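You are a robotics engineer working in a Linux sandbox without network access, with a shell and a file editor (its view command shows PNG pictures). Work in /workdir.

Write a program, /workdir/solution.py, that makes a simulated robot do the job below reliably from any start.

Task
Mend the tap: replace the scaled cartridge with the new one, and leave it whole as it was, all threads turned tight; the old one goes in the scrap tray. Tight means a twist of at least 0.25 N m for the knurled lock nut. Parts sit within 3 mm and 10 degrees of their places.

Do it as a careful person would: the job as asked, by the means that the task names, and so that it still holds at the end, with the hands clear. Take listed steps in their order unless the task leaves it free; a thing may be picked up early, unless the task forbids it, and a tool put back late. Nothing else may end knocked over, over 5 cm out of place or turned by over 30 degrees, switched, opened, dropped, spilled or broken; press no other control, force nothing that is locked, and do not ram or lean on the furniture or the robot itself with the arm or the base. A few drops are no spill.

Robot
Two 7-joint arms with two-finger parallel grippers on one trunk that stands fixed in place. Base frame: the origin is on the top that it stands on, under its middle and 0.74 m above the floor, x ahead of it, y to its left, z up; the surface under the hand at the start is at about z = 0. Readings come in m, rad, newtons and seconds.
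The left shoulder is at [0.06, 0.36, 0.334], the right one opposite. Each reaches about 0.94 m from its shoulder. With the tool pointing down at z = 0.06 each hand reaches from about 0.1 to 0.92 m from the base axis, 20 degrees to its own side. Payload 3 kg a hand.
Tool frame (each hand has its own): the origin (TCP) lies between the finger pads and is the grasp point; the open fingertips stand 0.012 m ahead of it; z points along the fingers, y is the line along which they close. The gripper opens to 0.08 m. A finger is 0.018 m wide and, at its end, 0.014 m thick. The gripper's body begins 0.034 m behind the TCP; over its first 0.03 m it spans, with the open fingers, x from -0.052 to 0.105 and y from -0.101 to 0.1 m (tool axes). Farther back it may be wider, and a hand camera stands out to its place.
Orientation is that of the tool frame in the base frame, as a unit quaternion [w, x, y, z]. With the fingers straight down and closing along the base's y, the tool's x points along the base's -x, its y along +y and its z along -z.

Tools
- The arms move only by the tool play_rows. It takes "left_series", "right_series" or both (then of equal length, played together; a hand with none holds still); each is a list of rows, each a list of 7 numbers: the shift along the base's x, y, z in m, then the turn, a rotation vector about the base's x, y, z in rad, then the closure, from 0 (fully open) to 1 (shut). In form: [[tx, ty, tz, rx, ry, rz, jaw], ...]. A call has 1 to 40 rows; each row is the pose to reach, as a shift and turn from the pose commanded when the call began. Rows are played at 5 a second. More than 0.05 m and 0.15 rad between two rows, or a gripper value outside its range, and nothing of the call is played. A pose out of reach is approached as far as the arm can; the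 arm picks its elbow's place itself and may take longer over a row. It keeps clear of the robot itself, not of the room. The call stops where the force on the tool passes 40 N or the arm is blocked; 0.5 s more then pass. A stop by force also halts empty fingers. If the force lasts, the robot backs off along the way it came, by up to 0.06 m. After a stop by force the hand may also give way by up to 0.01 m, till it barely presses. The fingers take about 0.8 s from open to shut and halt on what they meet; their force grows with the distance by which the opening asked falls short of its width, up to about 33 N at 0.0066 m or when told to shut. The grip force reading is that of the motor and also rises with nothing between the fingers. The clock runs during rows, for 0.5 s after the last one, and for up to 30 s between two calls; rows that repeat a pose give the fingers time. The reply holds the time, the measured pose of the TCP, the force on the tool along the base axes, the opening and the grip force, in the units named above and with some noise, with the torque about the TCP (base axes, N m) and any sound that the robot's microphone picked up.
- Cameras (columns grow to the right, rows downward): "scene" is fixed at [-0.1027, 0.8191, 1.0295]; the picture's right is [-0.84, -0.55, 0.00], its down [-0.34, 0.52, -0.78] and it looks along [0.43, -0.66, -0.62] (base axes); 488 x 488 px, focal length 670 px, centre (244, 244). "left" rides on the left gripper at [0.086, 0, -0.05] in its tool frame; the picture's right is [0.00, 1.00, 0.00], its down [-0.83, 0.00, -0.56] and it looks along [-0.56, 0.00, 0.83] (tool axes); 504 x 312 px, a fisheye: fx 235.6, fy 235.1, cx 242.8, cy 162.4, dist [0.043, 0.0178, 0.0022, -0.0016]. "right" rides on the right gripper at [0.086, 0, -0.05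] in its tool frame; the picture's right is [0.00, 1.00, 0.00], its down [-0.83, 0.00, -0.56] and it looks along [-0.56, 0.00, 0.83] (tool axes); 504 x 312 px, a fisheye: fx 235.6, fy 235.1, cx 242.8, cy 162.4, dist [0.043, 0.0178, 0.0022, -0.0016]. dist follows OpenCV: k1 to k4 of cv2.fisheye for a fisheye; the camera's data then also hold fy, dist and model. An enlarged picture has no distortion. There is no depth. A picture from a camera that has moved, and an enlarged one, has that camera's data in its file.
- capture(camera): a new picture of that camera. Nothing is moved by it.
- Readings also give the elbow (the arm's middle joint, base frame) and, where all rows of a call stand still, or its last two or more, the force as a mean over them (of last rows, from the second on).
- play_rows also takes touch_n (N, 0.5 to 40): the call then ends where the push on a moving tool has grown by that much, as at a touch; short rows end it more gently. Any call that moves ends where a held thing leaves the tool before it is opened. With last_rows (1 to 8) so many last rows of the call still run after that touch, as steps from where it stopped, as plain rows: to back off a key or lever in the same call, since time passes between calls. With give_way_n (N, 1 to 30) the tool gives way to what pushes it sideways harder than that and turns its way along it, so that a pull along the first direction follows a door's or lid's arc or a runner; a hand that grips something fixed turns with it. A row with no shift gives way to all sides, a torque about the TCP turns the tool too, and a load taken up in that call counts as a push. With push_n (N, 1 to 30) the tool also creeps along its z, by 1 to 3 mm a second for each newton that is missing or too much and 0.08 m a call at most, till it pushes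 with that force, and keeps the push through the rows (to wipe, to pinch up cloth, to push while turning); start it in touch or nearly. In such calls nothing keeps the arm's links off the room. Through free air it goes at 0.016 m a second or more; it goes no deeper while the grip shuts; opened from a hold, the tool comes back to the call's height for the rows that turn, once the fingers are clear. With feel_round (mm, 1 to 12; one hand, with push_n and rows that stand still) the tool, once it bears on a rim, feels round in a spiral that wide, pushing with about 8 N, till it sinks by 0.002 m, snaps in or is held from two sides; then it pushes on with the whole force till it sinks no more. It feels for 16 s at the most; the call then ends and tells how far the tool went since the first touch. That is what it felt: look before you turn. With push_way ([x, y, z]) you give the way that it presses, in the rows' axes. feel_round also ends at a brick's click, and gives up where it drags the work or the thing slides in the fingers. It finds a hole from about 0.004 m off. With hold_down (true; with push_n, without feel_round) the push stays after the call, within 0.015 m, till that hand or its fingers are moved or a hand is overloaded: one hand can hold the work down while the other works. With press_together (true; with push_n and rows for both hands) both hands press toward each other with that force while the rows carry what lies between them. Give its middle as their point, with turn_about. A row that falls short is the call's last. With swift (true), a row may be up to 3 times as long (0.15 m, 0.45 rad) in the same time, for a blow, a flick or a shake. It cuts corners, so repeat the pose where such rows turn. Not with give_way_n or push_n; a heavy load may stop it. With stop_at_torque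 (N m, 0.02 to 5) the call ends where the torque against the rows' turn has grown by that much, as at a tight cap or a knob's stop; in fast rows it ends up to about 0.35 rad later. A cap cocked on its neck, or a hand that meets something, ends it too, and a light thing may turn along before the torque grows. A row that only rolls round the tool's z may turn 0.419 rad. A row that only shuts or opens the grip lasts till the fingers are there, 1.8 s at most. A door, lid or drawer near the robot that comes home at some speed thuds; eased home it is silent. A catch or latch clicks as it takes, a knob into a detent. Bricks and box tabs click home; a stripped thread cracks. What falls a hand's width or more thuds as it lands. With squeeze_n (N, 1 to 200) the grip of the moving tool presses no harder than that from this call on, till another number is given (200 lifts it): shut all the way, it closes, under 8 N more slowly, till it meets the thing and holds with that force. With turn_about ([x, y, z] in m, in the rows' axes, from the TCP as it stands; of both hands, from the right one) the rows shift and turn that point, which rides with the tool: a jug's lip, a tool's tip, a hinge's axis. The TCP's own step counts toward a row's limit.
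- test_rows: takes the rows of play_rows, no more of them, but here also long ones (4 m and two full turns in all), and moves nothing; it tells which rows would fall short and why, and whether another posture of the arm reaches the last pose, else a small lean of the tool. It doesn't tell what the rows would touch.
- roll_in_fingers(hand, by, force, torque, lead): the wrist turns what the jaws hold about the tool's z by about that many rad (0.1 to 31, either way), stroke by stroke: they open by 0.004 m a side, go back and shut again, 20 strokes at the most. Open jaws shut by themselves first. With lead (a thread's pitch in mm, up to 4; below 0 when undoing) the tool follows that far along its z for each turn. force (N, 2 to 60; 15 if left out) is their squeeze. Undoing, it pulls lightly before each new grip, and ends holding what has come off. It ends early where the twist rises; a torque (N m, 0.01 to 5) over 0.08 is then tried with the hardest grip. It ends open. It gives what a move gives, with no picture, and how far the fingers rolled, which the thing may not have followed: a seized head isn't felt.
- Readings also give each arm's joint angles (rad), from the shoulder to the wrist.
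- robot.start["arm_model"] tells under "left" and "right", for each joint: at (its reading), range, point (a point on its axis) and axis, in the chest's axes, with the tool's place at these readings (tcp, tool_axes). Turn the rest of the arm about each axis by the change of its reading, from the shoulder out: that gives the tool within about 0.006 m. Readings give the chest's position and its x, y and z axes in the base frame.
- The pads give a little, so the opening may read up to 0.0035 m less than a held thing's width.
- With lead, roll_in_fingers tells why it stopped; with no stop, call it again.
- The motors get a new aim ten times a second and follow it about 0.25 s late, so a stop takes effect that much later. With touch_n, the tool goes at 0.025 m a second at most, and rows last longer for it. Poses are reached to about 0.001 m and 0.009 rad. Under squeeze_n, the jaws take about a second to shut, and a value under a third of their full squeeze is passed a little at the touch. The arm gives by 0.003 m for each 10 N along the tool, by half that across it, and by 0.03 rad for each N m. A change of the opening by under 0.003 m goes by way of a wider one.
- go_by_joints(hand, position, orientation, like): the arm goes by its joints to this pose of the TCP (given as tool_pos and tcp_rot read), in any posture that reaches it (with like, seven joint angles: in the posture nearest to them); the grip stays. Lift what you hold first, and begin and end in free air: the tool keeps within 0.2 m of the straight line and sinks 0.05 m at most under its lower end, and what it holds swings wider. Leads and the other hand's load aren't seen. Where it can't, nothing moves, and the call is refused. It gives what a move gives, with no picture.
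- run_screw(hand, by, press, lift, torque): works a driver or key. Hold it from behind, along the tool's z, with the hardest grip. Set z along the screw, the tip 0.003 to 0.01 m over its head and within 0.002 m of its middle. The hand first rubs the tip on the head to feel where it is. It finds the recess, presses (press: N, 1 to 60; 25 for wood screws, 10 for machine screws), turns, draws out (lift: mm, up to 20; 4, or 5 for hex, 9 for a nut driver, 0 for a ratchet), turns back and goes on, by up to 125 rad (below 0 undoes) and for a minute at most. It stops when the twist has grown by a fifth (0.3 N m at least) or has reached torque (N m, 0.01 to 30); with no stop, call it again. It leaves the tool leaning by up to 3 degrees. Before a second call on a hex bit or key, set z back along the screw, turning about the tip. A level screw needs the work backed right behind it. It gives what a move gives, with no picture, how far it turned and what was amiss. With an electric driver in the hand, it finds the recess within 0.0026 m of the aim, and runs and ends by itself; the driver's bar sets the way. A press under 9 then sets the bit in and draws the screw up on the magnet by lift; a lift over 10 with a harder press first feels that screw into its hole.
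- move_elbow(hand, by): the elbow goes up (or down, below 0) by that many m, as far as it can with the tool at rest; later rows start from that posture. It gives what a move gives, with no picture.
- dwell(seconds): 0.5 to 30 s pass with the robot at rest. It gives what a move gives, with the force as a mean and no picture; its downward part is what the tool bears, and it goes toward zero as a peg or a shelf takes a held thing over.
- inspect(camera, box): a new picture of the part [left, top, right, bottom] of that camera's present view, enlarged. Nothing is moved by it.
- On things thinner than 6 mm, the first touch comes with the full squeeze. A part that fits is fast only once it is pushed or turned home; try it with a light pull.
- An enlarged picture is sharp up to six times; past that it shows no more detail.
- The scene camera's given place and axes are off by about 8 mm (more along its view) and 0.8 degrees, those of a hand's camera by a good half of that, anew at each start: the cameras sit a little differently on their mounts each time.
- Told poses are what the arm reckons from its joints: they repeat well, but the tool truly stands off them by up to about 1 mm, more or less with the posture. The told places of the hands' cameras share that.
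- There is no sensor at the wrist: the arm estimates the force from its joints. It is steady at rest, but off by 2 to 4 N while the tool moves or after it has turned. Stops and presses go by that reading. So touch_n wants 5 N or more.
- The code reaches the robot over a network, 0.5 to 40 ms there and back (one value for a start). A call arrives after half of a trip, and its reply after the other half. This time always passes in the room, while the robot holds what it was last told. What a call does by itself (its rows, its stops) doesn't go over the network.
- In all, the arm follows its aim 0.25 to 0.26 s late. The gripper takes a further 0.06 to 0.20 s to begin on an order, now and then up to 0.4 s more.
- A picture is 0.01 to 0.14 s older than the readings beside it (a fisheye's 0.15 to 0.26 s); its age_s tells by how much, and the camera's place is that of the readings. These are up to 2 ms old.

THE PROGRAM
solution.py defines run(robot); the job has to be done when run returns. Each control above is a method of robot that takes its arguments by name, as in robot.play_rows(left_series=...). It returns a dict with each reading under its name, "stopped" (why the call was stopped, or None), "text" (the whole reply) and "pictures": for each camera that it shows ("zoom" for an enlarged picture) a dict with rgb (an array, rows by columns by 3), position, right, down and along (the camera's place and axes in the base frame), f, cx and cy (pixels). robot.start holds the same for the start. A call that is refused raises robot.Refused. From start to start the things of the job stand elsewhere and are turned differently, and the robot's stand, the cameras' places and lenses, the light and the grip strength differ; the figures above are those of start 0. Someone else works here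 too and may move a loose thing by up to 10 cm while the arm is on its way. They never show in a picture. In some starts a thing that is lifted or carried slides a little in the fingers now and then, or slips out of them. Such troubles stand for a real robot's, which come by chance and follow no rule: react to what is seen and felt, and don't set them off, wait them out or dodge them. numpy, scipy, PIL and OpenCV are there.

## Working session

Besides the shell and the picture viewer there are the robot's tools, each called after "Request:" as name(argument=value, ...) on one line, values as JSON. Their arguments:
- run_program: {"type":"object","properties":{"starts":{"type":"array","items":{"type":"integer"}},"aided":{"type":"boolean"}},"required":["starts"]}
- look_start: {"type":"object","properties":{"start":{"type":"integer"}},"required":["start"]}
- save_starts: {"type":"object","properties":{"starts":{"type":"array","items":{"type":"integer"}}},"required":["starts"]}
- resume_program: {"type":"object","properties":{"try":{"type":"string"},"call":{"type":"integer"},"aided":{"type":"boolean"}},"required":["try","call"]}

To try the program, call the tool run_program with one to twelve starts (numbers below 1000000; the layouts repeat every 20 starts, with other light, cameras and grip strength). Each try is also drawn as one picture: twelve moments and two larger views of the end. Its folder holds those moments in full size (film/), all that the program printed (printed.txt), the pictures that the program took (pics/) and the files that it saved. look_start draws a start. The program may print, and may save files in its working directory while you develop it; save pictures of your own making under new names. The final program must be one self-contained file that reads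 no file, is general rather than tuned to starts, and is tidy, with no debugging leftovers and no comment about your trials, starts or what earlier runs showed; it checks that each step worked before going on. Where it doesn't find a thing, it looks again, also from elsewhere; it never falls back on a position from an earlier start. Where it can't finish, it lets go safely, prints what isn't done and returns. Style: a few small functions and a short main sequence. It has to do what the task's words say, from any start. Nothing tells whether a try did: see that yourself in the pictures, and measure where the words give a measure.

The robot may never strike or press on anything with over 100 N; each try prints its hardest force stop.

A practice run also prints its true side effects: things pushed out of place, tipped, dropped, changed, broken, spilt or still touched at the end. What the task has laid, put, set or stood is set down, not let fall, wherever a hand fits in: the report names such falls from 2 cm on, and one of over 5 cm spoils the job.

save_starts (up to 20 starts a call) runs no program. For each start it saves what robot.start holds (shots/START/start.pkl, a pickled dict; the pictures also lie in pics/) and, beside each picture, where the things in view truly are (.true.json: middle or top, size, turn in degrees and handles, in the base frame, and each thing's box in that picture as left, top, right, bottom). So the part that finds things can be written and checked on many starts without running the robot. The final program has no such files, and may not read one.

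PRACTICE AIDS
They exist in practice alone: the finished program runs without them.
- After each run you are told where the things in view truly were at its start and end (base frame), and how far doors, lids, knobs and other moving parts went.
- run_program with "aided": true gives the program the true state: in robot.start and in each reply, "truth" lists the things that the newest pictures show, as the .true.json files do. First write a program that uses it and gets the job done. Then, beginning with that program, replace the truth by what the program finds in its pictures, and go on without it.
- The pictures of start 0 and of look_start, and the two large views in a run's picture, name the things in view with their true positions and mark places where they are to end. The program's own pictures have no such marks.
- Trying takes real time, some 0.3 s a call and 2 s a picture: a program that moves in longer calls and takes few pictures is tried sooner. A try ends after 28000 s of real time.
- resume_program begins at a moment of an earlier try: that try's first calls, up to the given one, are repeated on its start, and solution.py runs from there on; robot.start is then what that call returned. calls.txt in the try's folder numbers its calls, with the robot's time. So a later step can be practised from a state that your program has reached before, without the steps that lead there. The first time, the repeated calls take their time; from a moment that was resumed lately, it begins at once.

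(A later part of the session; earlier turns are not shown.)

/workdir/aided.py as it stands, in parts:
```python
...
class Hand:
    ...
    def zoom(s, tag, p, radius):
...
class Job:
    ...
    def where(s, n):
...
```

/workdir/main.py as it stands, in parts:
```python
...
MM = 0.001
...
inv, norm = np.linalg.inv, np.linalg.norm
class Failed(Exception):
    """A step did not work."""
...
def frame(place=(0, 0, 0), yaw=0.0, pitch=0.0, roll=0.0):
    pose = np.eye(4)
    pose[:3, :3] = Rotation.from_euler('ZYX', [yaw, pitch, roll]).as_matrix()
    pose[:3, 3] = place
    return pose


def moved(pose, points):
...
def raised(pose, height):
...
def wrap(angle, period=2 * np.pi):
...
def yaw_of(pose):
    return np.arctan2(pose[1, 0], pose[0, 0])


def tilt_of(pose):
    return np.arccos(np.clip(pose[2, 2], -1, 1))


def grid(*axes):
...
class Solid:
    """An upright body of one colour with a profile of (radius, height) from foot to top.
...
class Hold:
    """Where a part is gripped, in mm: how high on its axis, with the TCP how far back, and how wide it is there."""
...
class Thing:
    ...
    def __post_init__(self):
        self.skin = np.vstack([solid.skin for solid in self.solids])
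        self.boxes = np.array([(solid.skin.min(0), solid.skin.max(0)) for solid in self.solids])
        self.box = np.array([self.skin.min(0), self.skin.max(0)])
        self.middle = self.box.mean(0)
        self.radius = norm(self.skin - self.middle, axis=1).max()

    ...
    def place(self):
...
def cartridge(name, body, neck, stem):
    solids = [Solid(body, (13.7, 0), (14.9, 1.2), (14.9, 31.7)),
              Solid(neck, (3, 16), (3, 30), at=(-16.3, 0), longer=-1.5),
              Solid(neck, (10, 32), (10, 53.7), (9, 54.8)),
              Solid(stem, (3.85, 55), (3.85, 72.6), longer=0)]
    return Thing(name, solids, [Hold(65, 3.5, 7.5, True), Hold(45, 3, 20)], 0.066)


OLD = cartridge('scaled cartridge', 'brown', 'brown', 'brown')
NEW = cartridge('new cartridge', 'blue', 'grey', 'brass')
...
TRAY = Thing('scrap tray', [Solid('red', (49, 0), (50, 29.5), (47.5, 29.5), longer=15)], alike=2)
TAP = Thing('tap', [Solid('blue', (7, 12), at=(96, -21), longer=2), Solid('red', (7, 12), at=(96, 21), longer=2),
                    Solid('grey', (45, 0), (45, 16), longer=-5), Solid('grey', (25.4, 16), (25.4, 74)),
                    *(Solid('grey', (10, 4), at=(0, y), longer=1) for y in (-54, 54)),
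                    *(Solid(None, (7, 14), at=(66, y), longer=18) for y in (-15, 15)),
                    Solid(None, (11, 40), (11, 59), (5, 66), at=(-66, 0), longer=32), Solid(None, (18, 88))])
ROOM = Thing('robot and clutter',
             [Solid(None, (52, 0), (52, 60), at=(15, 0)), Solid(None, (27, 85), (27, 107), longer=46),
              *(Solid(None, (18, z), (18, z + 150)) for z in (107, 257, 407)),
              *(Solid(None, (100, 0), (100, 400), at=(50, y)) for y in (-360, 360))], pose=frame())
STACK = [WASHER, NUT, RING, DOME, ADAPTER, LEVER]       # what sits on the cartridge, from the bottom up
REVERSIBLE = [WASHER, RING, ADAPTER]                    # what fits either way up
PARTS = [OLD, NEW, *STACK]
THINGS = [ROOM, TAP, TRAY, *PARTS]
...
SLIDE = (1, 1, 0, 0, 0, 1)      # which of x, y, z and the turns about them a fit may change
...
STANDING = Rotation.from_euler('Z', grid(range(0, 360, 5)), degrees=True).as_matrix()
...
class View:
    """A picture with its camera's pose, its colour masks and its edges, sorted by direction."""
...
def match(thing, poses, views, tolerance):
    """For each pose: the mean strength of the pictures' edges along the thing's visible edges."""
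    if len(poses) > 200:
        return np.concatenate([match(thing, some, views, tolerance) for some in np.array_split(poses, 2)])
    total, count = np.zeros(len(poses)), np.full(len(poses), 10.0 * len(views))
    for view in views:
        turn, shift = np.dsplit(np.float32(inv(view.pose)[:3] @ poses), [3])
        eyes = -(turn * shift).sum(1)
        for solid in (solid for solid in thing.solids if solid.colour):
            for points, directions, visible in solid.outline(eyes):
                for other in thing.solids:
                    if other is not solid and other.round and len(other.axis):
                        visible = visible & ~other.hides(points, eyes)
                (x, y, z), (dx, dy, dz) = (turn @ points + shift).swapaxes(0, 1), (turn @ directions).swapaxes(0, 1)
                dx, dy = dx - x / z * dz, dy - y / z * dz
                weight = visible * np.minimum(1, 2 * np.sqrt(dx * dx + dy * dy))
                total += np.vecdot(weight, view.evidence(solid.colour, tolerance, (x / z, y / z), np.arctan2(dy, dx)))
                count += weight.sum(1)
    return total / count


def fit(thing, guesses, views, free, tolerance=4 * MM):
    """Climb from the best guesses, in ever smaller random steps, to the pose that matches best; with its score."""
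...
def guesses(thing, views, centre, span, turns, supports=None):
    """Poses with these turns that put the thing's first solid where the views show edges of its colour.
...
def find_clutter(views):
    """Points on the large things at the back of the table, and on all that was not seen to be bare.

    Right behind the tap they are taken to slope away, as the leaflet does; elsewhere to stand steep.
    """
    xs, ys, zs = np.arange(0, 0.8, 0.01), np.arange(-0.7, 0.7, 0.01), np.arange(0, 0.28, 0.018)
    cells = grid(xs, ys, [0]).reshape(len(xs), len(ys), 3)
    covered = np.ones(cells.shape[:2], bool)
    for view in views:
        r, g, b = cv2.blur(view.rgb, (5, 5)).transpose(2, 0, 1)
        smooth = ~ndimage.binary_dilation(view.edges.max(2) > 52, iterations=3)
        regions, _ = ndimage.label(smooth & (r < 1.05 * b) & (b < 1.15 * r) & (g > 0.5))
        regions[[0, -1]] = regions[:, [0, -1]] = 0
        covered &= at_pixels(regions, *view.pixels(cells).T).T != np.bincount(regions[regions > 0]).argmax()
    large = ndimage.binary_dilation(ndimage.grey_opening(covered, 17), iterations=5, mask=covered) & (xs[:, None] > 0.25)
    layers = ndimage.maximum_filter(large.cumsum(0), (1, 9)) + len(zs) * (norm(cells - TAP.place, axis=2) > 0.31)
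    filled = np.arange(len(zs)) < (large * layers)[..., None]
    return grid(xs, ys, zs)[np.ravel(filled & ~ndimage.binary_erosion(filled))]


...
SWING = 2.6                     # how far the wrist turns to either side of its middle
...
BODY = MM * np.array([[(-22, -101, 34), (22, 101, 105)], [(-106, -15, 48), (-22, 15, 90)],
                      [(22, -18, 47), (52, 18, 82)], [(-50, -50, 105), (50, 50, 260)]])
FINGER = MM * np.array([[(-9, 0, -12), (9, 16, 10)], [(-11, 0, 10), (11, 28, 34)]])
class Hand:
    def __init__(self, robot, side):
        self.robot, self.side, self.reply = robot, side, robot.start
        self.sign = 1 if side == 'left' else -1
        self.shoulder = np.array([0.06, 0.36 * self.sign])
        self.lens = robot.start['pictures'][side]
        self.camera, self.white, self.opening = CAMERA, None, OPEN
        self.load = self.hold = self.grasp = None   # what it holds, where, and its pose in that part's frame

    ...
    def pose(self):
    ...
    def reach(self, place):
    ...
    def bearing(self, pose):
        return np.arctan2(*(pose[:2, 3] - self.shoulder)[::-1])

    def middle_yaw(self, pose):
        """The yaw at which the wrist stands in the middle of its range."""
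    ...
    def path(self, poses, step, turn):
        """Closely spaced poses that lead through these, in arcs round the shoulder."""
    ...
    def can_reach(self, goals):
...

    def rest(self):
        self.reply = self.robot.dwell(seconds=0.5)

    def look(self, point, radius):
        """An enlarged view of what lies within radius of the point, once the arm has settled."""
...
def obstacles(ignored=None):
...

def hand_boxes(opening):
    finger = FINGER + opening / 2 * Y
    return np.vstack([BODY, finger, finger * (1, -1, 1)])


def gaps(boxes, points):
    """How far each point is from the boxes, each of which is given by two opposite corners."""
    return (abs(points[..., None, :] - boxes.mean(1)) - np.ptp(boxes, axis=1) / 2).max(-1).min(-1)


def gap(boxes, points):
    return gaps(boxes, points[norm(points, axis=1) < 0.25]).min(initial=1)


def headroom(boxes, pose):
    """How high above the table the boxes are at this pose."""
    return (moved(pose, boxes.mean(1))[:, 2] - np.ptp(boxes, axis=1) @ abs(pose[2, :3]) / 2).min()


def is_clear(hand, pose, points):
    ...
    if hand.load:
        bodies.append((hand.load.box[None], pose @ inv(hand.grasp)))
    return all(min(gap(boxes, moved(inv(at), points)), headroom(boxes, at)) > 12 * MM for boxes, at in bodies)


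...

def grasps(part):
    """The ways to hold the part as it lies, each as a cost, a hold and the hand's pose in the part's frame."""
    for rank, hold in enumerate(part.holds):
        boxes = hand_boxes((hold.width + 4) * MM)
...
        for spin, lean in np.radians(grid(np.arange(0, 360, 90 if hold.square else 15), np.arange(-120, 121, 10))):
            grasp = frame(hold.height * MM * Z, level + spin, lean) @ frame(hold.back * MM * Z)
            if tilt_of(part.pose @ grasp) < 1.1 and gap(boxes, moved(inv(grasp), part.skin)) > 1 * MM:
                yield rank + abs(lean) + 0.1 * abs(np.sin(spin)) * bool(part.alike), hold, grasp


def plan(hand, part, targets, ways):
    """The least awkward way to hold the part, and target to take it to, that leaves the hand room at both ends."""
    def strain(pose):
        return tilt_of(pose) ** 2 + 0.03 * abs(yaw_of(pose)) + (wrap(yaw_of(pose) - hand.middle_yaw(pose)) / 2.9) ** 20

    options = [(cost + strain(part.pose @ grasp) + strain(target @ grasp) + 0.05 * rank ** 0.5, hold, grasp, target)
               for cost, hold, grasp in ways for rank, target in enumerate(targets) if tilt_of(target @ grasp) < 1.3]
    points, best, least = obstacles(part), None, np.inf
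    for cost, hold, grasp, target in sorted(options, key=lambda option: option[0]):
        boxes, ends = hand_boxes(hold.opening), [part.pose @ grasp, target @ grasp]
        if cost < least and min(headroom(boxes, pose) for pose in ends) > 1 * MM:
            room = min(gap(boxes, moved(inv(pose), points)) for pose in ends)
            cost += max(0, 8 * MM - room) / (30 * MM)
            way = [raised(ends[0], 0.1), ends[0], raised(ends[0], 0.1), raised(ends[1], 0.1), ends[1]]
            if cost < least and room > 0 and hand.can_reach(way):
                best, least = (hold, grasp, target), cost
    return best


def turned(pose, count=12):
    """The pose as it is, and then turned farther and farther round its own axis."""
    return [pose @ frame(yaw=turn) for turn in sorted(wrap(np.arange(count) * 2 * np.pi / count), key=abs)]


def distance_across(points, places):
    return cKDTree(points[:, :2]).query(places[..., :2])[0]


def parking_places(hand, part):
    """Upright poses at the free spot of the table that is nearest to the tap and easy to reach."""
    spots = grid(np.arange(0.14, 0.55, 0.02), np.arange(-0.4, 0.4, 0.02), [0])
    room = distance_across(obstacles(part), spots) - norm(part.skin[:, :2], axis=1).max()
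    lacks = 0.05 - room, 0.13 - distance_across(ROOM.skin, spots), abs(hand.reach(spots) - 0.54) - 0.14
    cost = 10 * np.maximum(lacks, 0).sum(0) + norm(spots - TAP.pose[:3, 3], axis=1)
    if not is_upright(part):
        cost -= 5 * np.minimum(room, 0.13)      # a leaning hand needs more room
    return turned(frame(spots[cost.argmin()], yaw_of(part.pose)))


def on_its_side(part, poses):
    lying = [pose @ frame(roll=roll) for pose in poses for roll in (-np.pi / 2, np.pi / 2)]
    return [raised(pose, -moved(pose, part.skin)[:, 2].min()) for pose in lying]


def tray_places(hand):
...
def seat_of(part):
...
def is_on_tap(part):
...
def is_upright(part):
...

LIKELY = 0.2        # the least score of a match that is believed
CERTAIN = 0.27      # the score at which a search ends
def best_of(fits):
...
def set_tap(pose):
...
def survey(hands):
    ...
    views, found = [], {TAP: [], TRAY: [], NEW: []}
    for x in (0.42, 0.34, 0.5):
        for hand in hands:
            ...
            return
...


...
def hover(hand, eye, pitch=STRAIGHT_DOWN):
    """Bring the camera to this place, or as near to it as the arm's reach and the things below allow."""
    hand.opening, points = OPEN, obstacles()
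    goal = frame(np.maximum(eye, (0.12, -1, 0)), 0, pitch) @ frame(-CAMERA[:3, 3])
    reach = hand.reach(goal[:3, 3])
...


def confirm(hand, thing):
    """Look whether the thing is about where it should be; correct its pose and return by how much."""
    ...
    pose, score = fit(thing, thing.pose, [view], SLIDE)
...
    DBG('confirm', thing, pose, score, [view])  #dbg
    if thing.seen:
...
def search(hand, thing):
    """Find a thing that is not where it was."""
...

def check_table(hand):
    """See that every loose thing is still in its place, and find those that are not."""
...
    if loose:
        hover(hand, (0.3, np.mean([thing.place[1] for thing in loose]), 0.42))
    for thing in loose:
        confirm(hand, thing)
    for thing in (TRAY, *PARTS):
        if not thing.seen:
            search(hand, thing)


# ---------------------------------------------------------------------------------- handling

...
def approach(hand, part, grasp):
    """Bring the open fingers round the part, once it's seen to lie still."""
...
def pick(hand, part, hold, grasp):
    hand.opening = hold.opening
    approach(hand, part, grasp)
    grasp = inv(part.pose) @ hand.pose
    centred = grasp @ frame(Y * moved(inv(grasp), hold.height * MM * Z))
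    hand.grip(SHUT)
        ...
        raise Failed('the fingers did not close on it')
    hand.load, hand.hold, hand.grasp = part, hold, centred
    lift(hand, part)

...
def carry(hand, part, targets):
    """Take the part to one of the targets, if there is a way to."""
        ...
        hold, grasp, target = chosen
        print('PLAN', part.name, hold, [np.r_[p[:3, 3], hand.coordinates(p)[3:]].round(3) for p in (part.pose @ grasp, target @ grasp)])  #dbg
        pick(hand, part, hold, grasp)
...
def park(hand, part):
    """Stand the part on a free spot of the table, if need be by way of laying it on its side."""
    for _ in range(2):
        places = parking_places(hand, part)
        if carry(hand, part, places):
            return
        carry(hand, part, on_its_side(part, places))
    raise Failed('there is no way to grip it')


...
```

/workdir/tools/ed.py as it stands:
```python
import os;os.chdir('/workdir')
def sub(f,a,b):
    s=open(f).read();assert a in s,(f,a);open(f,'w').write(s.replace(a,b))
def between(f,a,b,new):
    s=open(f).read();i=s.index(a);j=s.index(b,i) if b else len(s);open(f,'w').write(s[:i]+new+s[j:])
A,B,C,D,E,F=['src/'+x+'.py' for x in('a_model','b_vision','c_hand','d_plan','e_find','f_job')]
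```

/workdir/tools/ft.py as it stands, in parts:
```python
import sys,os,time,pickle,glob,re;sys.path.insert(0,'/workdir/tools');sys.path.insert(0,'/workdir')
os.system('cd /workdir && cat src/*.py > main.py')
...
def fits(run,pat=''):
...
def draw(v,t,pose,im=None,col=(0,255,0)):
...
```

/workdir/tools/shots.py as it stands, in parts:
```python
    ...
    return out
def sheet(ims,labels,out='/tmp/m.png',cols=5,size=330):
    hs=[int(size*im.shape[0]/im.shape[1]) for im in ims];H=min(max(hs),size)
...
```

```bash
cd /workdir && cat > /tmp/e5.py <<'E'
import sys;sys.path.insert(0,'/workdir/tools')
from ed import *
sub(A,'np.arctan2(pose[1, 0], pose[0, 0])','np.arctan2(pose[..., 1, 0], pose[..., 0, 0])')
sub(A,'np.clip(pose[2, 2], -1, 1)','np.clip(pose[..., 2, 2], -1, 1)')
sub(A,'''        self.skin = np.vstack([solid.skin for solid in self.solids])
''','''        self.tried = []     # the hand's poses in which gripping it has failed
        self.skin = np.vstack([solid.skin for solid in self.solids])
''')
sub(A,'Hold(45, 3, 20)]','Hold(45, 3, 20), Hold(69, 8, 7.5, True)]')
sub(B,'np.arange(0, 0.8, 0.01)','np.arange(0, 0.95, 0.01)')
sub(C,'''        return np.arctan2(*(pose[:2, 3] - self.shoulder)[::-1])''','''        return np.arctan2(pose[..., 1, 3] - self.shoulder[1], pose[..., 0, 3] - self.shoulder[0])''')
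sub(C,'''    def rest(self):
        self.reply = self.robot.dwell(seconds=0.5)
''','''    def rest(self):
        if self.reply is not self.at_rest:
            self.reply = self.at_rest = self.robot.dwell(seconds=0.5)
''')
sub(C,'''        self.robot, self.side, self.reply = robot, side, robot.start
''','''        self.robot, self.side, self.reply, self.at_rest = robot, side, robot.start, None
''')
between(D,'def hand_boxes','def gaps',r'''def hand_boxes(*openings):
    """Boxes round the hand, with the fingers anywhere between these openings."""
    finger = FINGER + np.outer((min(openings), max(openings)), Y / 2)
    return np.vstack([BODY, finger, finger * (1, -1, 1)])


''')
between(D,'def grasps','def turned',r'''def grasps(part):
    """The ways to hold the part as it lies, each as a cost, a hold and the hand's pose in the part's frame."""
    for rank, hold in enumerate(part.holds):
        boxes = hand_boxes((hold.width + 4) * MM)
        level = 0 if hold.square or is_upright(part) else yaw_of(part.pose.T)
        spins, leans = np.radians(range(0, 360, 90 if hold.square else 15)), np.radians(range(-120, 121, 10))
        for spin, lean, aside in grid(spins, leans, (-4 * MM, 0, 4 * MM)):
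            grasp = frame(hold.height * MM * Z, level + spin, lean) @ frame((aside, 0, hold.back * MM))
            if tilt_of(part.pose @ grasp) < 1.1 and gap(boxes, moved(inv(grasp), part.skin)) > 1 * MM:
                failures = sum(norm(pose - part.pose @ grasp) < 0.4 for pose in part.tried)
                yield rank + abs(lean) + 0.1 * abs(np.sin(spin)) * bool(part.alike) + (bool(aside) + failures) / 2, hold, grasp


def strain(hand, poses):
    """How awkward these poses are for the arm: without end where the wrist can't turn so far or come so near."""
    wrist = poses[..., :3, 3] + 0.21 * poses[..., :3, 2]
    possible = (abs(wrap(yaw_of(poses) - hand.middle_yaw(poses))) < SWING) & (tilt_of(poses) < 1.3) & (hand.reach(wrist) > 0.27)
    return np.where(possible, tilt_of(poses) ** 2 + 0.03 * abs(yaw_of(poses)), np.inf)


def plan(hand, part, targets, ways):
    """The least awkward way to hold the part, and target to take it to, that leaves the hand room at both ends."""
    options, points, best, least = [], obstacles(part), None, np.inf
    for cost, hold, grasp in ways:
        first, *seconds = strain(hand, np.array([part.pose, *targets]) @ grasp)
        options += [(cost + first + second + 0.05 * rank ** 0.5, hold, grasp, targets[rank]) for rank, second in enumerate(seconds)]
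    for cost, hold, grasp, target in sorted(options, key=lambda option: option[0]):
        if cost >= least:
            break
        boxes, ends = hand_boxes(hold.width * MM, hold.opening), [part.pose @ grasp, target @ grasp]
        if min(headroom(boxes, pose) for pose in ends) > 1 * MM:
            room = min(gap(boxes, moved(inv(pose), points)) for pose in ends)
            cost += np.interp(room / MM, (0, 4, 8), (2, 0.15, 0))
            way = [raised(ends[0], 0.1), ends[0], raised(ends[0], 0.1), raised(ends[1], 0.1), ends[1]]
            if cost < least - 0.02 and room > 0 and hand.can_reach(way):
                best, least = (hold, grasp, target), cost
                plan.info = room, cost  #dbg
    return best


''')
between(D,'def parking_places','def on_its_side',r'''def parking_places(hand, part):
    """Upright poses at a free spot of the table that is near the tap, easy to reach and leaves the hand room."""
    spots = grid(np.arange(0.14, 0.51, 0.02), np.arange(-0.5, 0.5, 0.02), [0])
    points = np.vstack([obstacles(part), moved(TRAY.pose, OLD.skin)])
    room = distance_across(points, spots) - norm(part.skin[:, :2], axis=1).max()
    stretch = abs(hand.reach(spots) - 0.53)
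    lacks = (0.06 if is_upright(part) else 0.12) - room, 0.1 - distance_across(ROOM.skin, spots), 2 * (stretch - 0.2)
    cost = 10 * np.maximum(lacks, 0).sum(0) + stretch + norm(spots - TAP.pose[:3, 3], axis=1)
    for spot in spots[cost.argsort()]:
        if gap(BODY, points - spot - 0.012 * Z) > 0.012:
            return turned(frame(spot, yaw_of(part.pose)))
    raise Failed('there is no room on the table')


''')
sub(E,'np.maximum(eye, (0.12, -1, 0))','(np.clip(eye[0], 0.12, TAP.pose[0, 3] + 0.1), *eye[1:])')
sub(E,'''    thing.seen, shift = score > LIKELY, norm((pose - thing.pose)[:3, 3])
''','''    shift = norm((pose - thing.pose)[:3, 3])
    thing.seen = score > (GLIMPSED if shift < 1.2 * MM else LIKELY)
''')
sub(E,'''LIKELY = 0.2 ''','''GLIMPSED = 0.13     # the least score for a partly hidden thing right where it should be
LIKELY = 0.2 ''')
between(E,'def check_table','\n\n# ---' if False else '',r'''def check_table(hand):
    """See that every loose thing is still in its place, and find those that are not."""
    loose = [thing for thing in (TRAY, *PARTS) if thing.seen and not is_on_tap(thing)]
    if loose:
        hover(hand, (0.3, np.mean([thing.place[1] for thing in loose]), 0.42))
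    for thing in loose:
        confirm(hand, thing)
    for thing in (thing for thing in loose if not thing.seen):
        hover(hand, (*thing.place[:2], 0.42))
        confirm(hand, thing)
    for thing in (thing for thing in (TRAY, *PARTS) if not thing.seen):
        search(hand, thing)
''')
sub(F,'''    """Stand the part on a free spot of the table, if need be by way of laying it on its side."""
    for _ in range(2):
        places = parking_places(hand, part)
        if carry(hand, part, places):
            return
        carry(hand, part, on_its_side(part, places))
    raise Failed('there is no way to grip it')
''','''    """Stand the part on a free spot of the table; if it's upside down, lay it on its side first."""
    if tilt_of(part.pose) > 2:
        carry(hand, part, on_its_side(part, parking_places(hand, part)))
    if not carry(hand, part, parking_places(hand, part)):
        raise Failed('there is no way to grip it')
''')
sub(F,'''for p in (part.pose @ grasp, target @ grasp)])  #dbg''','''for p in (part.pose @ grasp, target @ grasp)], 'room %.1f cost %.2f' % (plan.info[0] / MM, plan.info[1]))  #dbg''')
sub(F,"print('PLAN', part.name, hold, [","print('PLAN', part.name, hold.height, *[")
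E
python3 /tmp/e5.py; cat > tools/mkl.py <<'E'
"collect layouts (tap,tray,new,clutter) from saved survey pictures"
import sys;sys.path.insert(0,'/workdir/tools')
from ft import *
import json
from PIL import Image
def load(f):
    j=json.load(open(f[:-3]+'json'));j['rgb']=np.array(Image.open(f).convert('RGB'));P=frame(j['position']);P[:3,:3]=np.c_[j['right'],j['down'],j['along']];return j,P
L={}
for run in sorted(glob.glob('/workdir/runs/02[1356]_start*'))[::-1]:
    k=int(run.split('start')[1])%20;fs=sorted(glob.glob(run+'/pics/*zoom.png'))[:4]
    if len(fs)<4 or k in L: continue
    J=[load(f) for f in fs]
    if min(P[2,3] for j,P in J)<.45: continue
    V=[View(j,P,np.median(J[i//2*2][0]['rgb'],(0,1)),.41) for i,(j,P) in enumerate(J)]
    R=[best_of([fit(t,guesses(t,[v],v.pose[:3,3],.35,STANDING),[v],SLIDE,8*MM) for v in V]) for t in(TAP,TRAY,NEW)]
    TAP.pose=R[0][0];L[k]=([r[0] for r in R],find_clutter(V));print(k,[('%.2f'%s,(p[:2,3]*1000).astype(int).tolist()) for p,s in R],flush=True)
pickle.dump(L,open('/workdir/tools/layouts.pkl','wb'))
E
cat > tools/sim.py <<'E'
"offline planning over layouts"
import sys;sys.path.insert(0,'/workdir/tools')
from ft import *
L=pickle.load(open('/workdir/tools/layouts.pkl','rb'));base=ROOM.skin.copy()
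class R: start={'pictures':{'left':0,'right':0}}
Hand.can_reach=lambda s,way:all(.28<s.reach(moved(p,.21*Z))<.78 for p in way)
ims=[]
for k in sorted(L):
    if len(sys.argv)>1 and str(k) not in sys.argv[1:]:continue
    (tap,tray,new),cl=L[k];set_tap(frame(np.round(tap[:3,3]*40)/40));TRAY.pose,NEW.pose=tray,new;ROOM.skin=np.vstack([base,cl])
    if k==15: NEW.pose=frame((.2295,-.1216,0),np.radians(73))
    if k==6: NEW.pose=frame((.0826,.0383,0),np.radians(66))
    hand=min([Hand(R,s) for s in('left','right')],key=awkwardness);t0=time.time();out=[]
    def do(part,targets):
        c=plan(hand,part,targets,grasps(part))
        if not c: out.append(part.name+' NONE');part.pose=targets[0];return
        h,g,t=c
        if tilt_of(g)>.01 or h is not part.holds[0] or abs(moved(inv(g),h.height*MM*Z)[0])>MM or (plan.info[0]<4*MM and part not in REVERSIBLE): out.append('%s h%d lean %.0f aside %.0f room %.1f'%(part.name[:6],h.height,np.degrees(tilt_of(g)),moved(inv(g),h.height*MM*Z)[0]/MM,plan.info[0]/MM))
        yaws.append('%.0f>%.0f'%(np.degrees(yaw_of(part.pose@g)),np.degrees(yaw_of(t@g))));part.pose=t
    yaws=[]
    for p in STACK[::-1]: do(p,parking_places(hand,p))
    do(OLD,tray_places(hand))
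    im=np.zeros((240,400,3),np.uint8)
    for t in THINGS:
        for p in moved(t.pose,t.skin): cv2.circle(im,(int(200+p[1]*360),int(p[0]*360)),0,(120,120,120) if t is ROOM else (255,255,0) if t in STACK else (255,80,80))
    cv2.putText(im,'%d %s'%(k,hand.side),(2,12),0,.45,(0,255,0));ims.append(im)
    for p in (NEW,*STACK): do(p,turned(seat_of(p),p.alike or 12))
    print(k,hand.side,'%.0fs'%(time.time()-t0),out,' '.join(yaws).replace('-0','0').replace('0>0','.'),flush=True)
ims+=[ims[0]*0]*(-len(ims)%4)
cv2.imwrite('/tmp/m.png',np.vstack([np.hstack(ims[i:i+4]) for i in range(0,len(ims),4)])[...,::-1])
E
export OMP_NUM_THREADS=1 OPENBLAS_NUM_THREADS=1; time python3 tools/mkl.py && timeout 300 python3 tools/sim.py
```

```text
18 [('0.40', [375, 204]), ('0.44', [391, 6]), ('0.41', [427, 127])]
16 [('0.44', [324, 244]), ('0.47', [179, 129]), ('0.42', [339, 117])]
15 [('0.49', [327, -98]), ('0.40', [273, -317]), ('0.43', [233, -123])]
12 [('0.39', [279, 51]), ('0.42', [236, -130]), ('0.44', [203, 73])]
11 [('0.36', [273, 50]), ('0.38', [176, 5]), ('0.44', [285, -81])]
6 [('0.43', [321, 203]), ('0.52', [313, -96]), ('0.50', [79, 40])]
5 [('0.40', [272, 152]), ('0.44', [259, -159]), ('0.47', [199, 73])]
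4 [('0.38', [377, 116]), ('0.49', [367, -128]), ('0.49', [249, 101])]
8 [('0.38', [319, 101]), ('0.47', [313, -198]), ('0.47', [231, -80])]
7 [('0.36', [332, 106]), ('0.45', [172, -77]), ('0.45', [359, -14])]
3 [('0.43', [326, 96]), ('0.47', [315, -194]), ('0.48', [342, -38])]
2 [('0.41', [378, 98]), ('0.48', [369, -204]), ('0.47', [163, -85])]
9 [('0.42', [376, 195]), ('0.45', [365, -103]), ('0.52', [364, 61])]
1 [('0.35', [375, 158]), ('0.42', [283, -73]), ('0.45', [448, 33])]
0 [('0.43', [330, 50]), ('0.48', [190, -171]), ('0.47', [205, -25])]
19 [('0.38', [371, 145]), ('0.43', [362, -154]), ('0.51', [397, 276])]
14 [('0.32', [382, 146]), ('0.42', [314, -112]), ('0.40', [279, 107])]
0 left 39s ['dome c h33 lean 0 aside 0 room 3.3', 'knurle h26 lean 0 aside 0 room 3.4', 'knurle h26 lean 0 aside 0 room 3.4', 'dome c h33 lean 0 aside 0 room 3.3'] . . . . . . . -46>0 . . . . . .
1 right 41s ['dome c h33 lean 0 aside 0 room 3.3', 'knurle h26 lean 0 aside 0 room 3.4', 'knurle h26 lean 0 aside 0 room 3.4', 'dome c h33 lean 0 aside 0 room 3.3'] . . . . . . . -45>0 . . . . . .
2 left 42s ['dome c h33 lean 0 aside 0 room 3.3', 'knurle h26 lean 0 aside 0 room 3.4', 'knurle h26 lean 0 aside 0 room 3.4', 'dome c h33 lean 0 aside 0 room 3.3'] . . . . . . . -33>0 . . . . . .
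3 left 32s ['dome c h33 lean 0 aside 0 room 3.3', 'knurle h26 lean 0 aside 0 room 3.4', 'knurle h26 lean 0 aside 0 room 3.4', 'dome c h33 lean 0 aside 0 room 3.3'] . . . . . . . -75>180 . . . . . .
4 right 36s ['dome c h33 lean 0 aside 0 room 3.3', 'knurle h26 lean 0 aside 0 room 3.4', 'knurle h26 lean 0 aside 0 room 3.4', 'dome c h33 lean 0 aside 0 room 3.3'] . . . . . . . 17>90 . . . . . .
5 right 42s ['dome c h33 lean 0 aside 0 room 3.3', 'knurle h26 lean 0 aside 0 room 3.4', 'knurle h26 lean 0 aside 0 room 3.4', 'dome c h33 lean 0 aside 0 room 3.3'] . . . . . . . 55>0 . . . . . .
6 right 44s ['dome c h33 lean 0 aside 0 room 3.3', 'knurle h26 lean 0 aside 0 room 3.4', 'new ca h45 lean 30 aside 0 room 4.4', 'knurle h26 lean 0 aside 0 room 3.4', 'dome c h33 lean 0 aside 0 room 3.3'] . . . . . . . 66>0 . . . . . .
real	1m46.952s
user	1m46.596s
sys	0m0.376s
```

```bash
cd /workdir && sed -i 's/plan.info\[0\]<4\*MM and part not in REVERSIBLE/plan.info[0]<3.2*MM and part not in REVERSIBLE/' tools/sim.py; export OMP_NUM_THREADS=1 OPENBLAS_NUM_THREADS=1; (timeout 400 python3 tools/sim.py 7 9 18 19 > /tmp/s1 2>&1 &); sleep 2; timeout 400 python3 tools/sim.py 4 5 11 12 14 15 16; cat /tmp/s1
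```

```text
4 right 35s [] . . . . . . . 17>90 . . . . . .
5 right 28s [] . . . . . . . 55>0 . . . . . .
11 right 33s [] . . . . . . . 6. . . . . . .
12 left 34s ['new ca h69 lean 0 aside 4 room 1.1'] . . . . . -75>-75 . -57>-90 -75>-75 . . . . .
14 right 39s [] . . . . . . . 97>180 . . . . . .
15 left 37s ['new ca h65 lean 0 aside -4 room 1.2'] . . . . . . . -107>180 . . . . . .
16 right 40s [] . . . . . . . 5. . . . . . .
7 left 32s [] . . . . . . . -73>0 . . . . . .
9 right 30s [] . . . . . . . -118>0 . . . . . .
18 right 30s [] . . . . . . . 112>180 . . . . . .
19 left 28s [] . . . . . . . -57>0 . . . . . .
```

View /tmp/m.png

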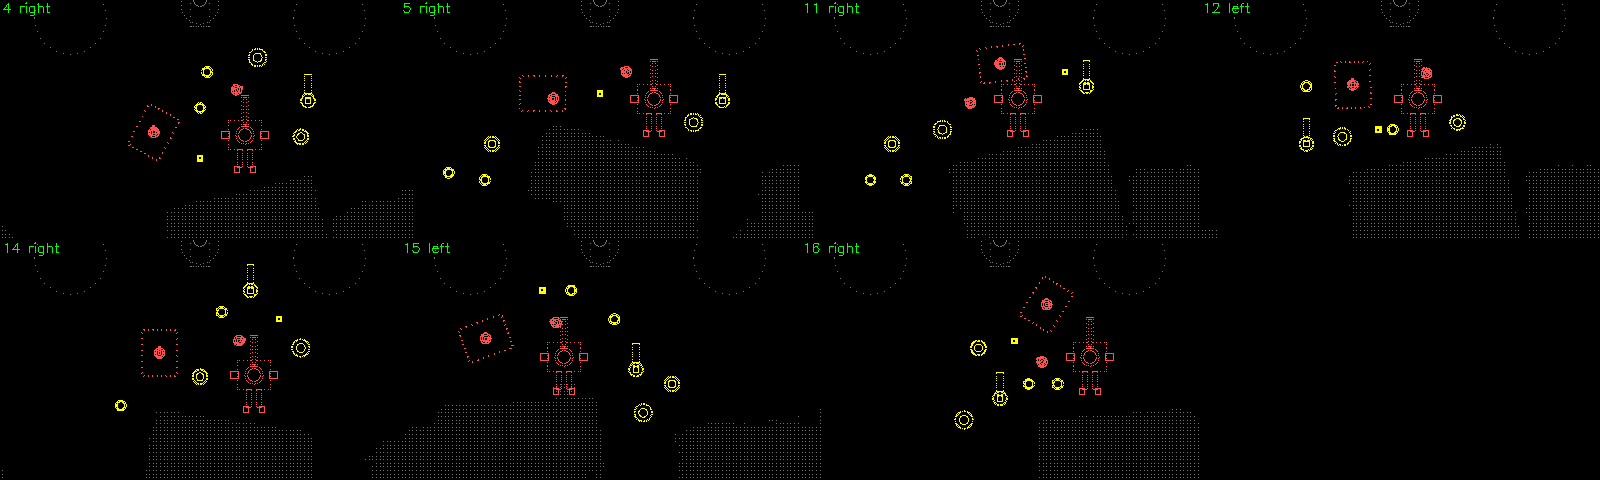

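```bash
cd /workdir && cat > /tmp/t13.py <<'E'
import sys;sys.path.insert(0,'/workdir/tools')
from ft import *
SP=Thing('s',[Solid('grey',(11,0),(11,83))]);AE=Thing('a',[Solid('grey',(9,33),(9,45),at=(-95,0))])
ims=[];lab=[]
for run,pat in(('026_start35',':397'),('026_start32',':6\\d exam'),('026_start35',':365'),('026_start24',':6\\d exam')):
  for d in fits(run,pat):
    for v in d['V']:
        im=draw(v,SP,TAP.pose@frame((-.025,0,.047),0,-1.46));im=draw(v,AE,TAP.pose,im,(255,0,255));ims.append(im);lab.append(d['id'])
sheet(ims[:8],lab,cols=4,size=480)
E
python3 /tmp/t13.py
```

```text
(no output)
```

View /tmp/m.png

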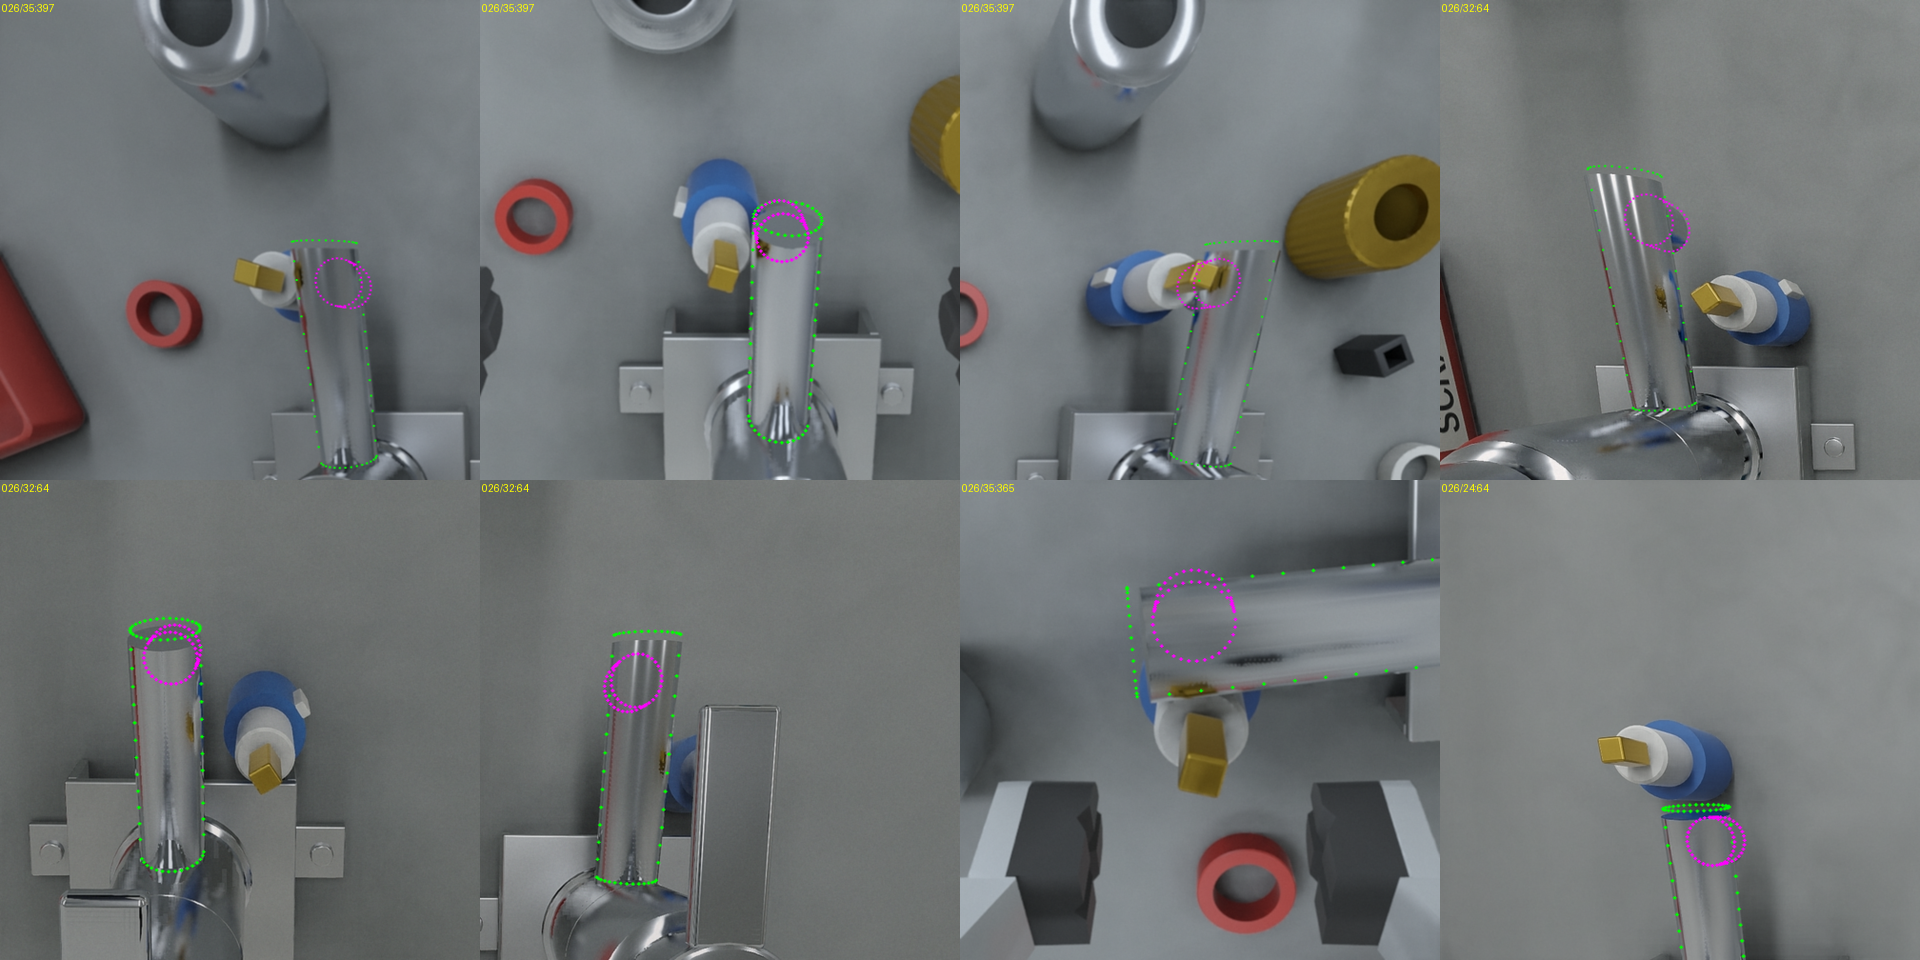

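```bash
cd /workdir && cat > /tmp/e6.py <<'E'
import sys;sys.path.insert(0,'/workdir/tools')
from ed import *
sub(A,'''Solid(None, (11, 40), (11, 59), (5, 66), at=(-66, 0), longer=32), Solid(None, (18, 88))])
''','''Solid(None, (18, 88)), Solid(None, (10, 52), at=(-65, 0), longer=30), Solid(None, (9, 33), at=(-95, 0))])
SPOUT = moved(frame((-0.025, 0, 0.047), 0, -1.46), Solid(None, *((11.3, z) for z in range(0, 81, 5))).skin)
TAP.skin = np.vstack([TAP.skin, SPOUT])
''')
between(D,'def plan(','def turned',r'''def room_for(boxes, poses, points):
    """How near the boxes get to the points as they come down into these poses."""
    room = np.inf
    for pose in (raised(pose, height * MM) for height in (0, 8, 20, 40) for pose in poses):
        if room <= 0 or headroom(boxes, pose) < 1 * MM:
            return 0
        room = min(room, gap(boxes, moved(inv(pose), points)))
    return room


def plan(hand, part, targets, ways):
    """The least awkward way to hold the part, and target to take it to, that leaves the hand room at both ends."""
    options, points, best, least = [], obstacles(part), None, np.inf
    for cost, hold, grasp in ways:
        first, *seconds = strain(hand, np.array([part.pose, *targets]) @ grasp)
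        options += [(cost + first + second + 0.05 * rank ** 0.5, hold, grasp, targets[rank])
                    for rank, second in enumerate(seconds)]
    for cost, hold, grasp, target in sorted(options, key=lambda option: option[0]):
        if cost >= least:
            break
        start, end = part.pose @ grasp, target @ grasp
        room = room_for(hand_boxes(hold.width * MM, hold.opening), (start, end), points)
        cost += np.interp(room / MM, (0, 3, 8), (2, 0.15, 0))
        if cost < least and room > 0 and hand.can_reach([raised(start, 0.1), start, raised(start, 0.1), raised(end, 0.1), end]):
            best, least = (hold, grasp, target), cost - 0.02
            plan.info = room, cost  #dbg
    return best


''')
sub(D,'''0.1 - distance_across(ROOM.skin, spots), 2 * (stretch - 0.2)
    cost = 10 * np.maximum(lacks, 0).sum(0) +''','''0.1 - distance_across(ROOM.skin, spots), 2 * (stretch - 0.19)
    cost = 400 * (np.maximum(lacks, 0) ** 2).sum(0) +''')
sub(D,'(0.06 if is_upright(part) else 0.12)','(0.07 if is_upright(part) else 0.12)')
sub(F,'''    hand.opening = hold.opening
    approach(hand, part, grasp)
''','''    hand.opening = hold.opening
    part.tried.append(part.pose @ grasp)
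    approach(hand, part, grasp)
''')
sub(F,'''    hand.load, hand.hold, hand.grasp = part, hold, centred
''','''    hand.load, hand.hold, hand.grasp, part.tried = part, hold, centred, []
''')
sub(E,'(0.42, 0.34, 0.5)','(0.42, 0.35, 0.28)')
E
python3 /tmp/e6.py; export OMP_NUM_THREADS=1 OPENBLAS_NUM_THREADS=1; cat src/*.py > main.py; (timeout 400 python3 tools/sim.py 0 1 6 8 18 19 > /tmp/s1 2>&1 &); sleep 2; timeout 400 python3 tools/sim.py 3 4 5 11 12 14 15 16; cat /tmp/s1
```

```text
3 left 67s [] . . . . . . . -75>180 . . . . . .
4 right 107s [] . . . . . . . 17>90 . . . . . .
5 right 81s [] . . . . . . . 55>0 . . . . . .
11 right 94s [] . . . . . . . 6. . . . . . .
0 left 96s [] . . . . . . . -46>0 . . . . . .
1 right 99s [] . . . . . . . -45>0 . . . . . .
6 right 86s ['new ca h69 lean 0 aside 0 room 3.2'] . . . . . . . 66>0 . . . . . .
8 left 99s [] . . . . . . . -7. . . . . . .
```

View /tmp/m.png

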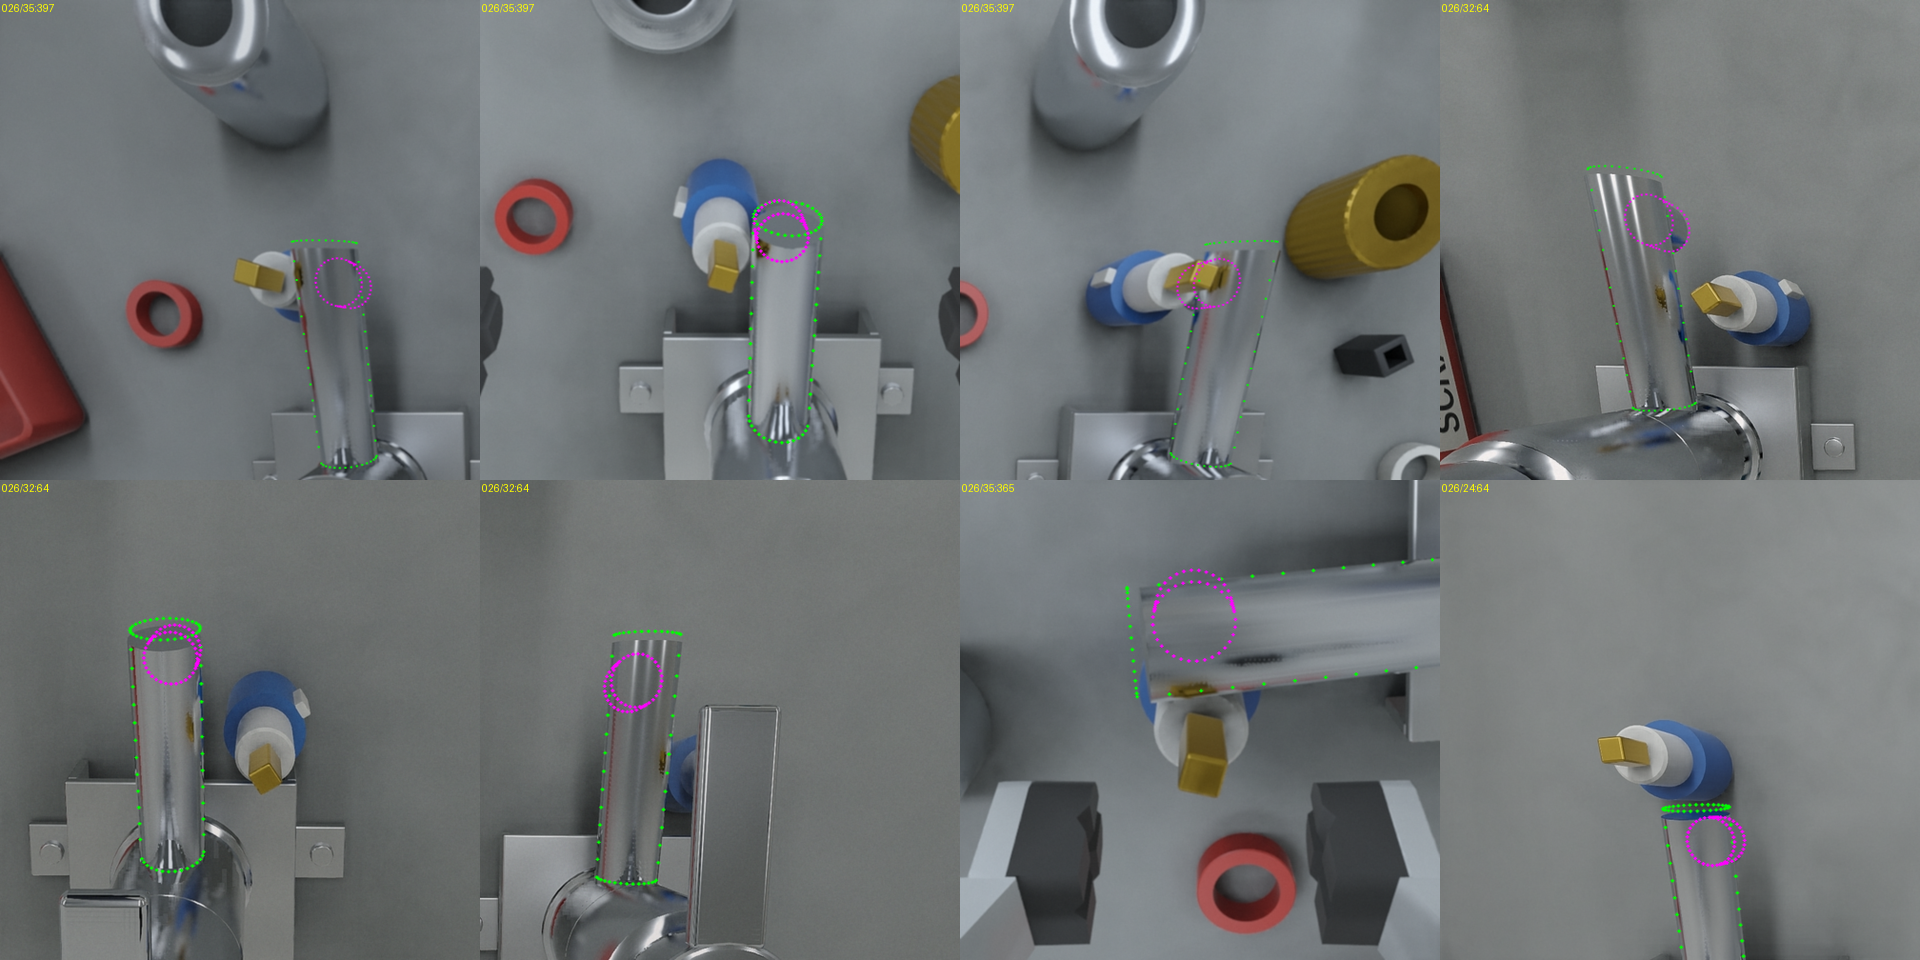

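```bash
cd /workdir && cat > /tmp/e7.py <<'E'
import sys;sys.path.insert(0,'/workdir/tools')
from ed import *
between(D,'def gap(','def headroom',r'''def gap(boxes, pose, points):
    """How far, up to 15 mm, the nearest point is from the boxes at this pose."""
    columns = inv(pose)[:3, :3] @ points.T + inv(pose)[:3, 3:]
    low, high = boxes.min((0, 1))[:, None] - 15 * MM, boxes.max((0, 1))[:, None] + 15 * MM
    return gaps(boxes, columns.T[((low < columns) & (columns < high)).all(0)]).min(initial=15 * MM)


''')
sub(D,'gap(boxes, moved(inv(at), points))','gap(boxes, at, points)')
sub(D,'gap(boxes, moved(inv(grasp), part.skin))','gap(boxes, grasp, part.skin)')
sub(D,'gap(BODY, points - spot - 0.012 * Z)','gap(BODY, frame(spot + 0.012 * Z), points)')
between(D,'def room_for','def plan(',r'''def cramp(boxes, poses, points, limit):
    """A cost for how near the boxes get to the points as they come down into these poses; infinite past the limit."""
    cost = 0
    for pose in (raised(pose, height * MM) for height in (0, 8, 20, 40) for pose in poses):
        cost = max(cost, np.interp(gap(boxes, pose, points) / MM, (0, 3, 8), (2, 0.15, 0), left=np.inf))
        if cost >= limit or headroom(boxes, pose) < 1 * MM:
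            return np.inf
    return cost


''')
between(D,'        room = room_for','    return best',r'''        cost += cramp(hand_boxes(hold.width * MM, hold.opening), (start, end), points, least - cost)
        if cost < least and hand.can_reach([raised(start, 0.1), start, raised(start, 0.1), raised(end, 0.1), end]):
            best, least = (hold, grasp, target), cost - 0.03
            plan.info = min(gap(hand_boxes(hold.width * MM, hold.opening), p, points) for p in (start, end)), cost  #dbg
''')
sub(A,'''    pose = np.eye(4)
    pose[:3, :3] = Rotation.from_euler('ZYX', [yaw, pitch, roll]).as_matrix()
''','''    pose = np.eye(4)
    if yaw or pitch or roll:
        pose[:3, :3] = Rotation.from_euler('ZYX', [yaw, pitch, roll]).as_matrix()
''')
E
python3 /tmp/e7.py; export OMP_NUM_THREADS=1 OPENBLAS_NUM_THREADS=1; cat src/*.py > main.py; (timeout 400 python3 tools/sim.py 0 1 6 18 19 > /tmp/s1 2>&1 &); sleep 2; timeout 400 python3 tools/sim.py 3 4 5 11 12 14 15 16; cat /tmp/s1
```

```text
3 left 18s [] . . . . . . . -75>180 . . . . . .
4 right 11s [] . . . . . . . 17>90 . . . . . .
5 right 12s [] . . . . . . . 55>0 . . . . . .
11 right 14s [] . . . . . . . 6. . . . . . .
12 left 14s ['new ca h69 lean 10 aside 0 room 3.1'] . . . . . . . 33>0 . . . . . .
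14 right 9s [] . . . . . . . 97>180 . . . . . .
15 left 9s ['new ca h65 lean 0 aside -4 room 2.2'] . . . . . . . -107>180 . . . . . .
16 right 10s [] . . . . . . . 5. . . . . . .
0 left 11s [] . . . . . . . -46>0 . . . . . .
1 right 12s [] . . . . . . . -45>0 . . . . . .
6 right 11s ['new ca h69 lean 0 aside 0 room 3.2'] . . . . . . . 66>0 . . . . . .
18 right 12s [] . . . . . . . 112>180 . . . . . .
19 left 14s [] . . . . . . . -57>0 . . . . . .
```

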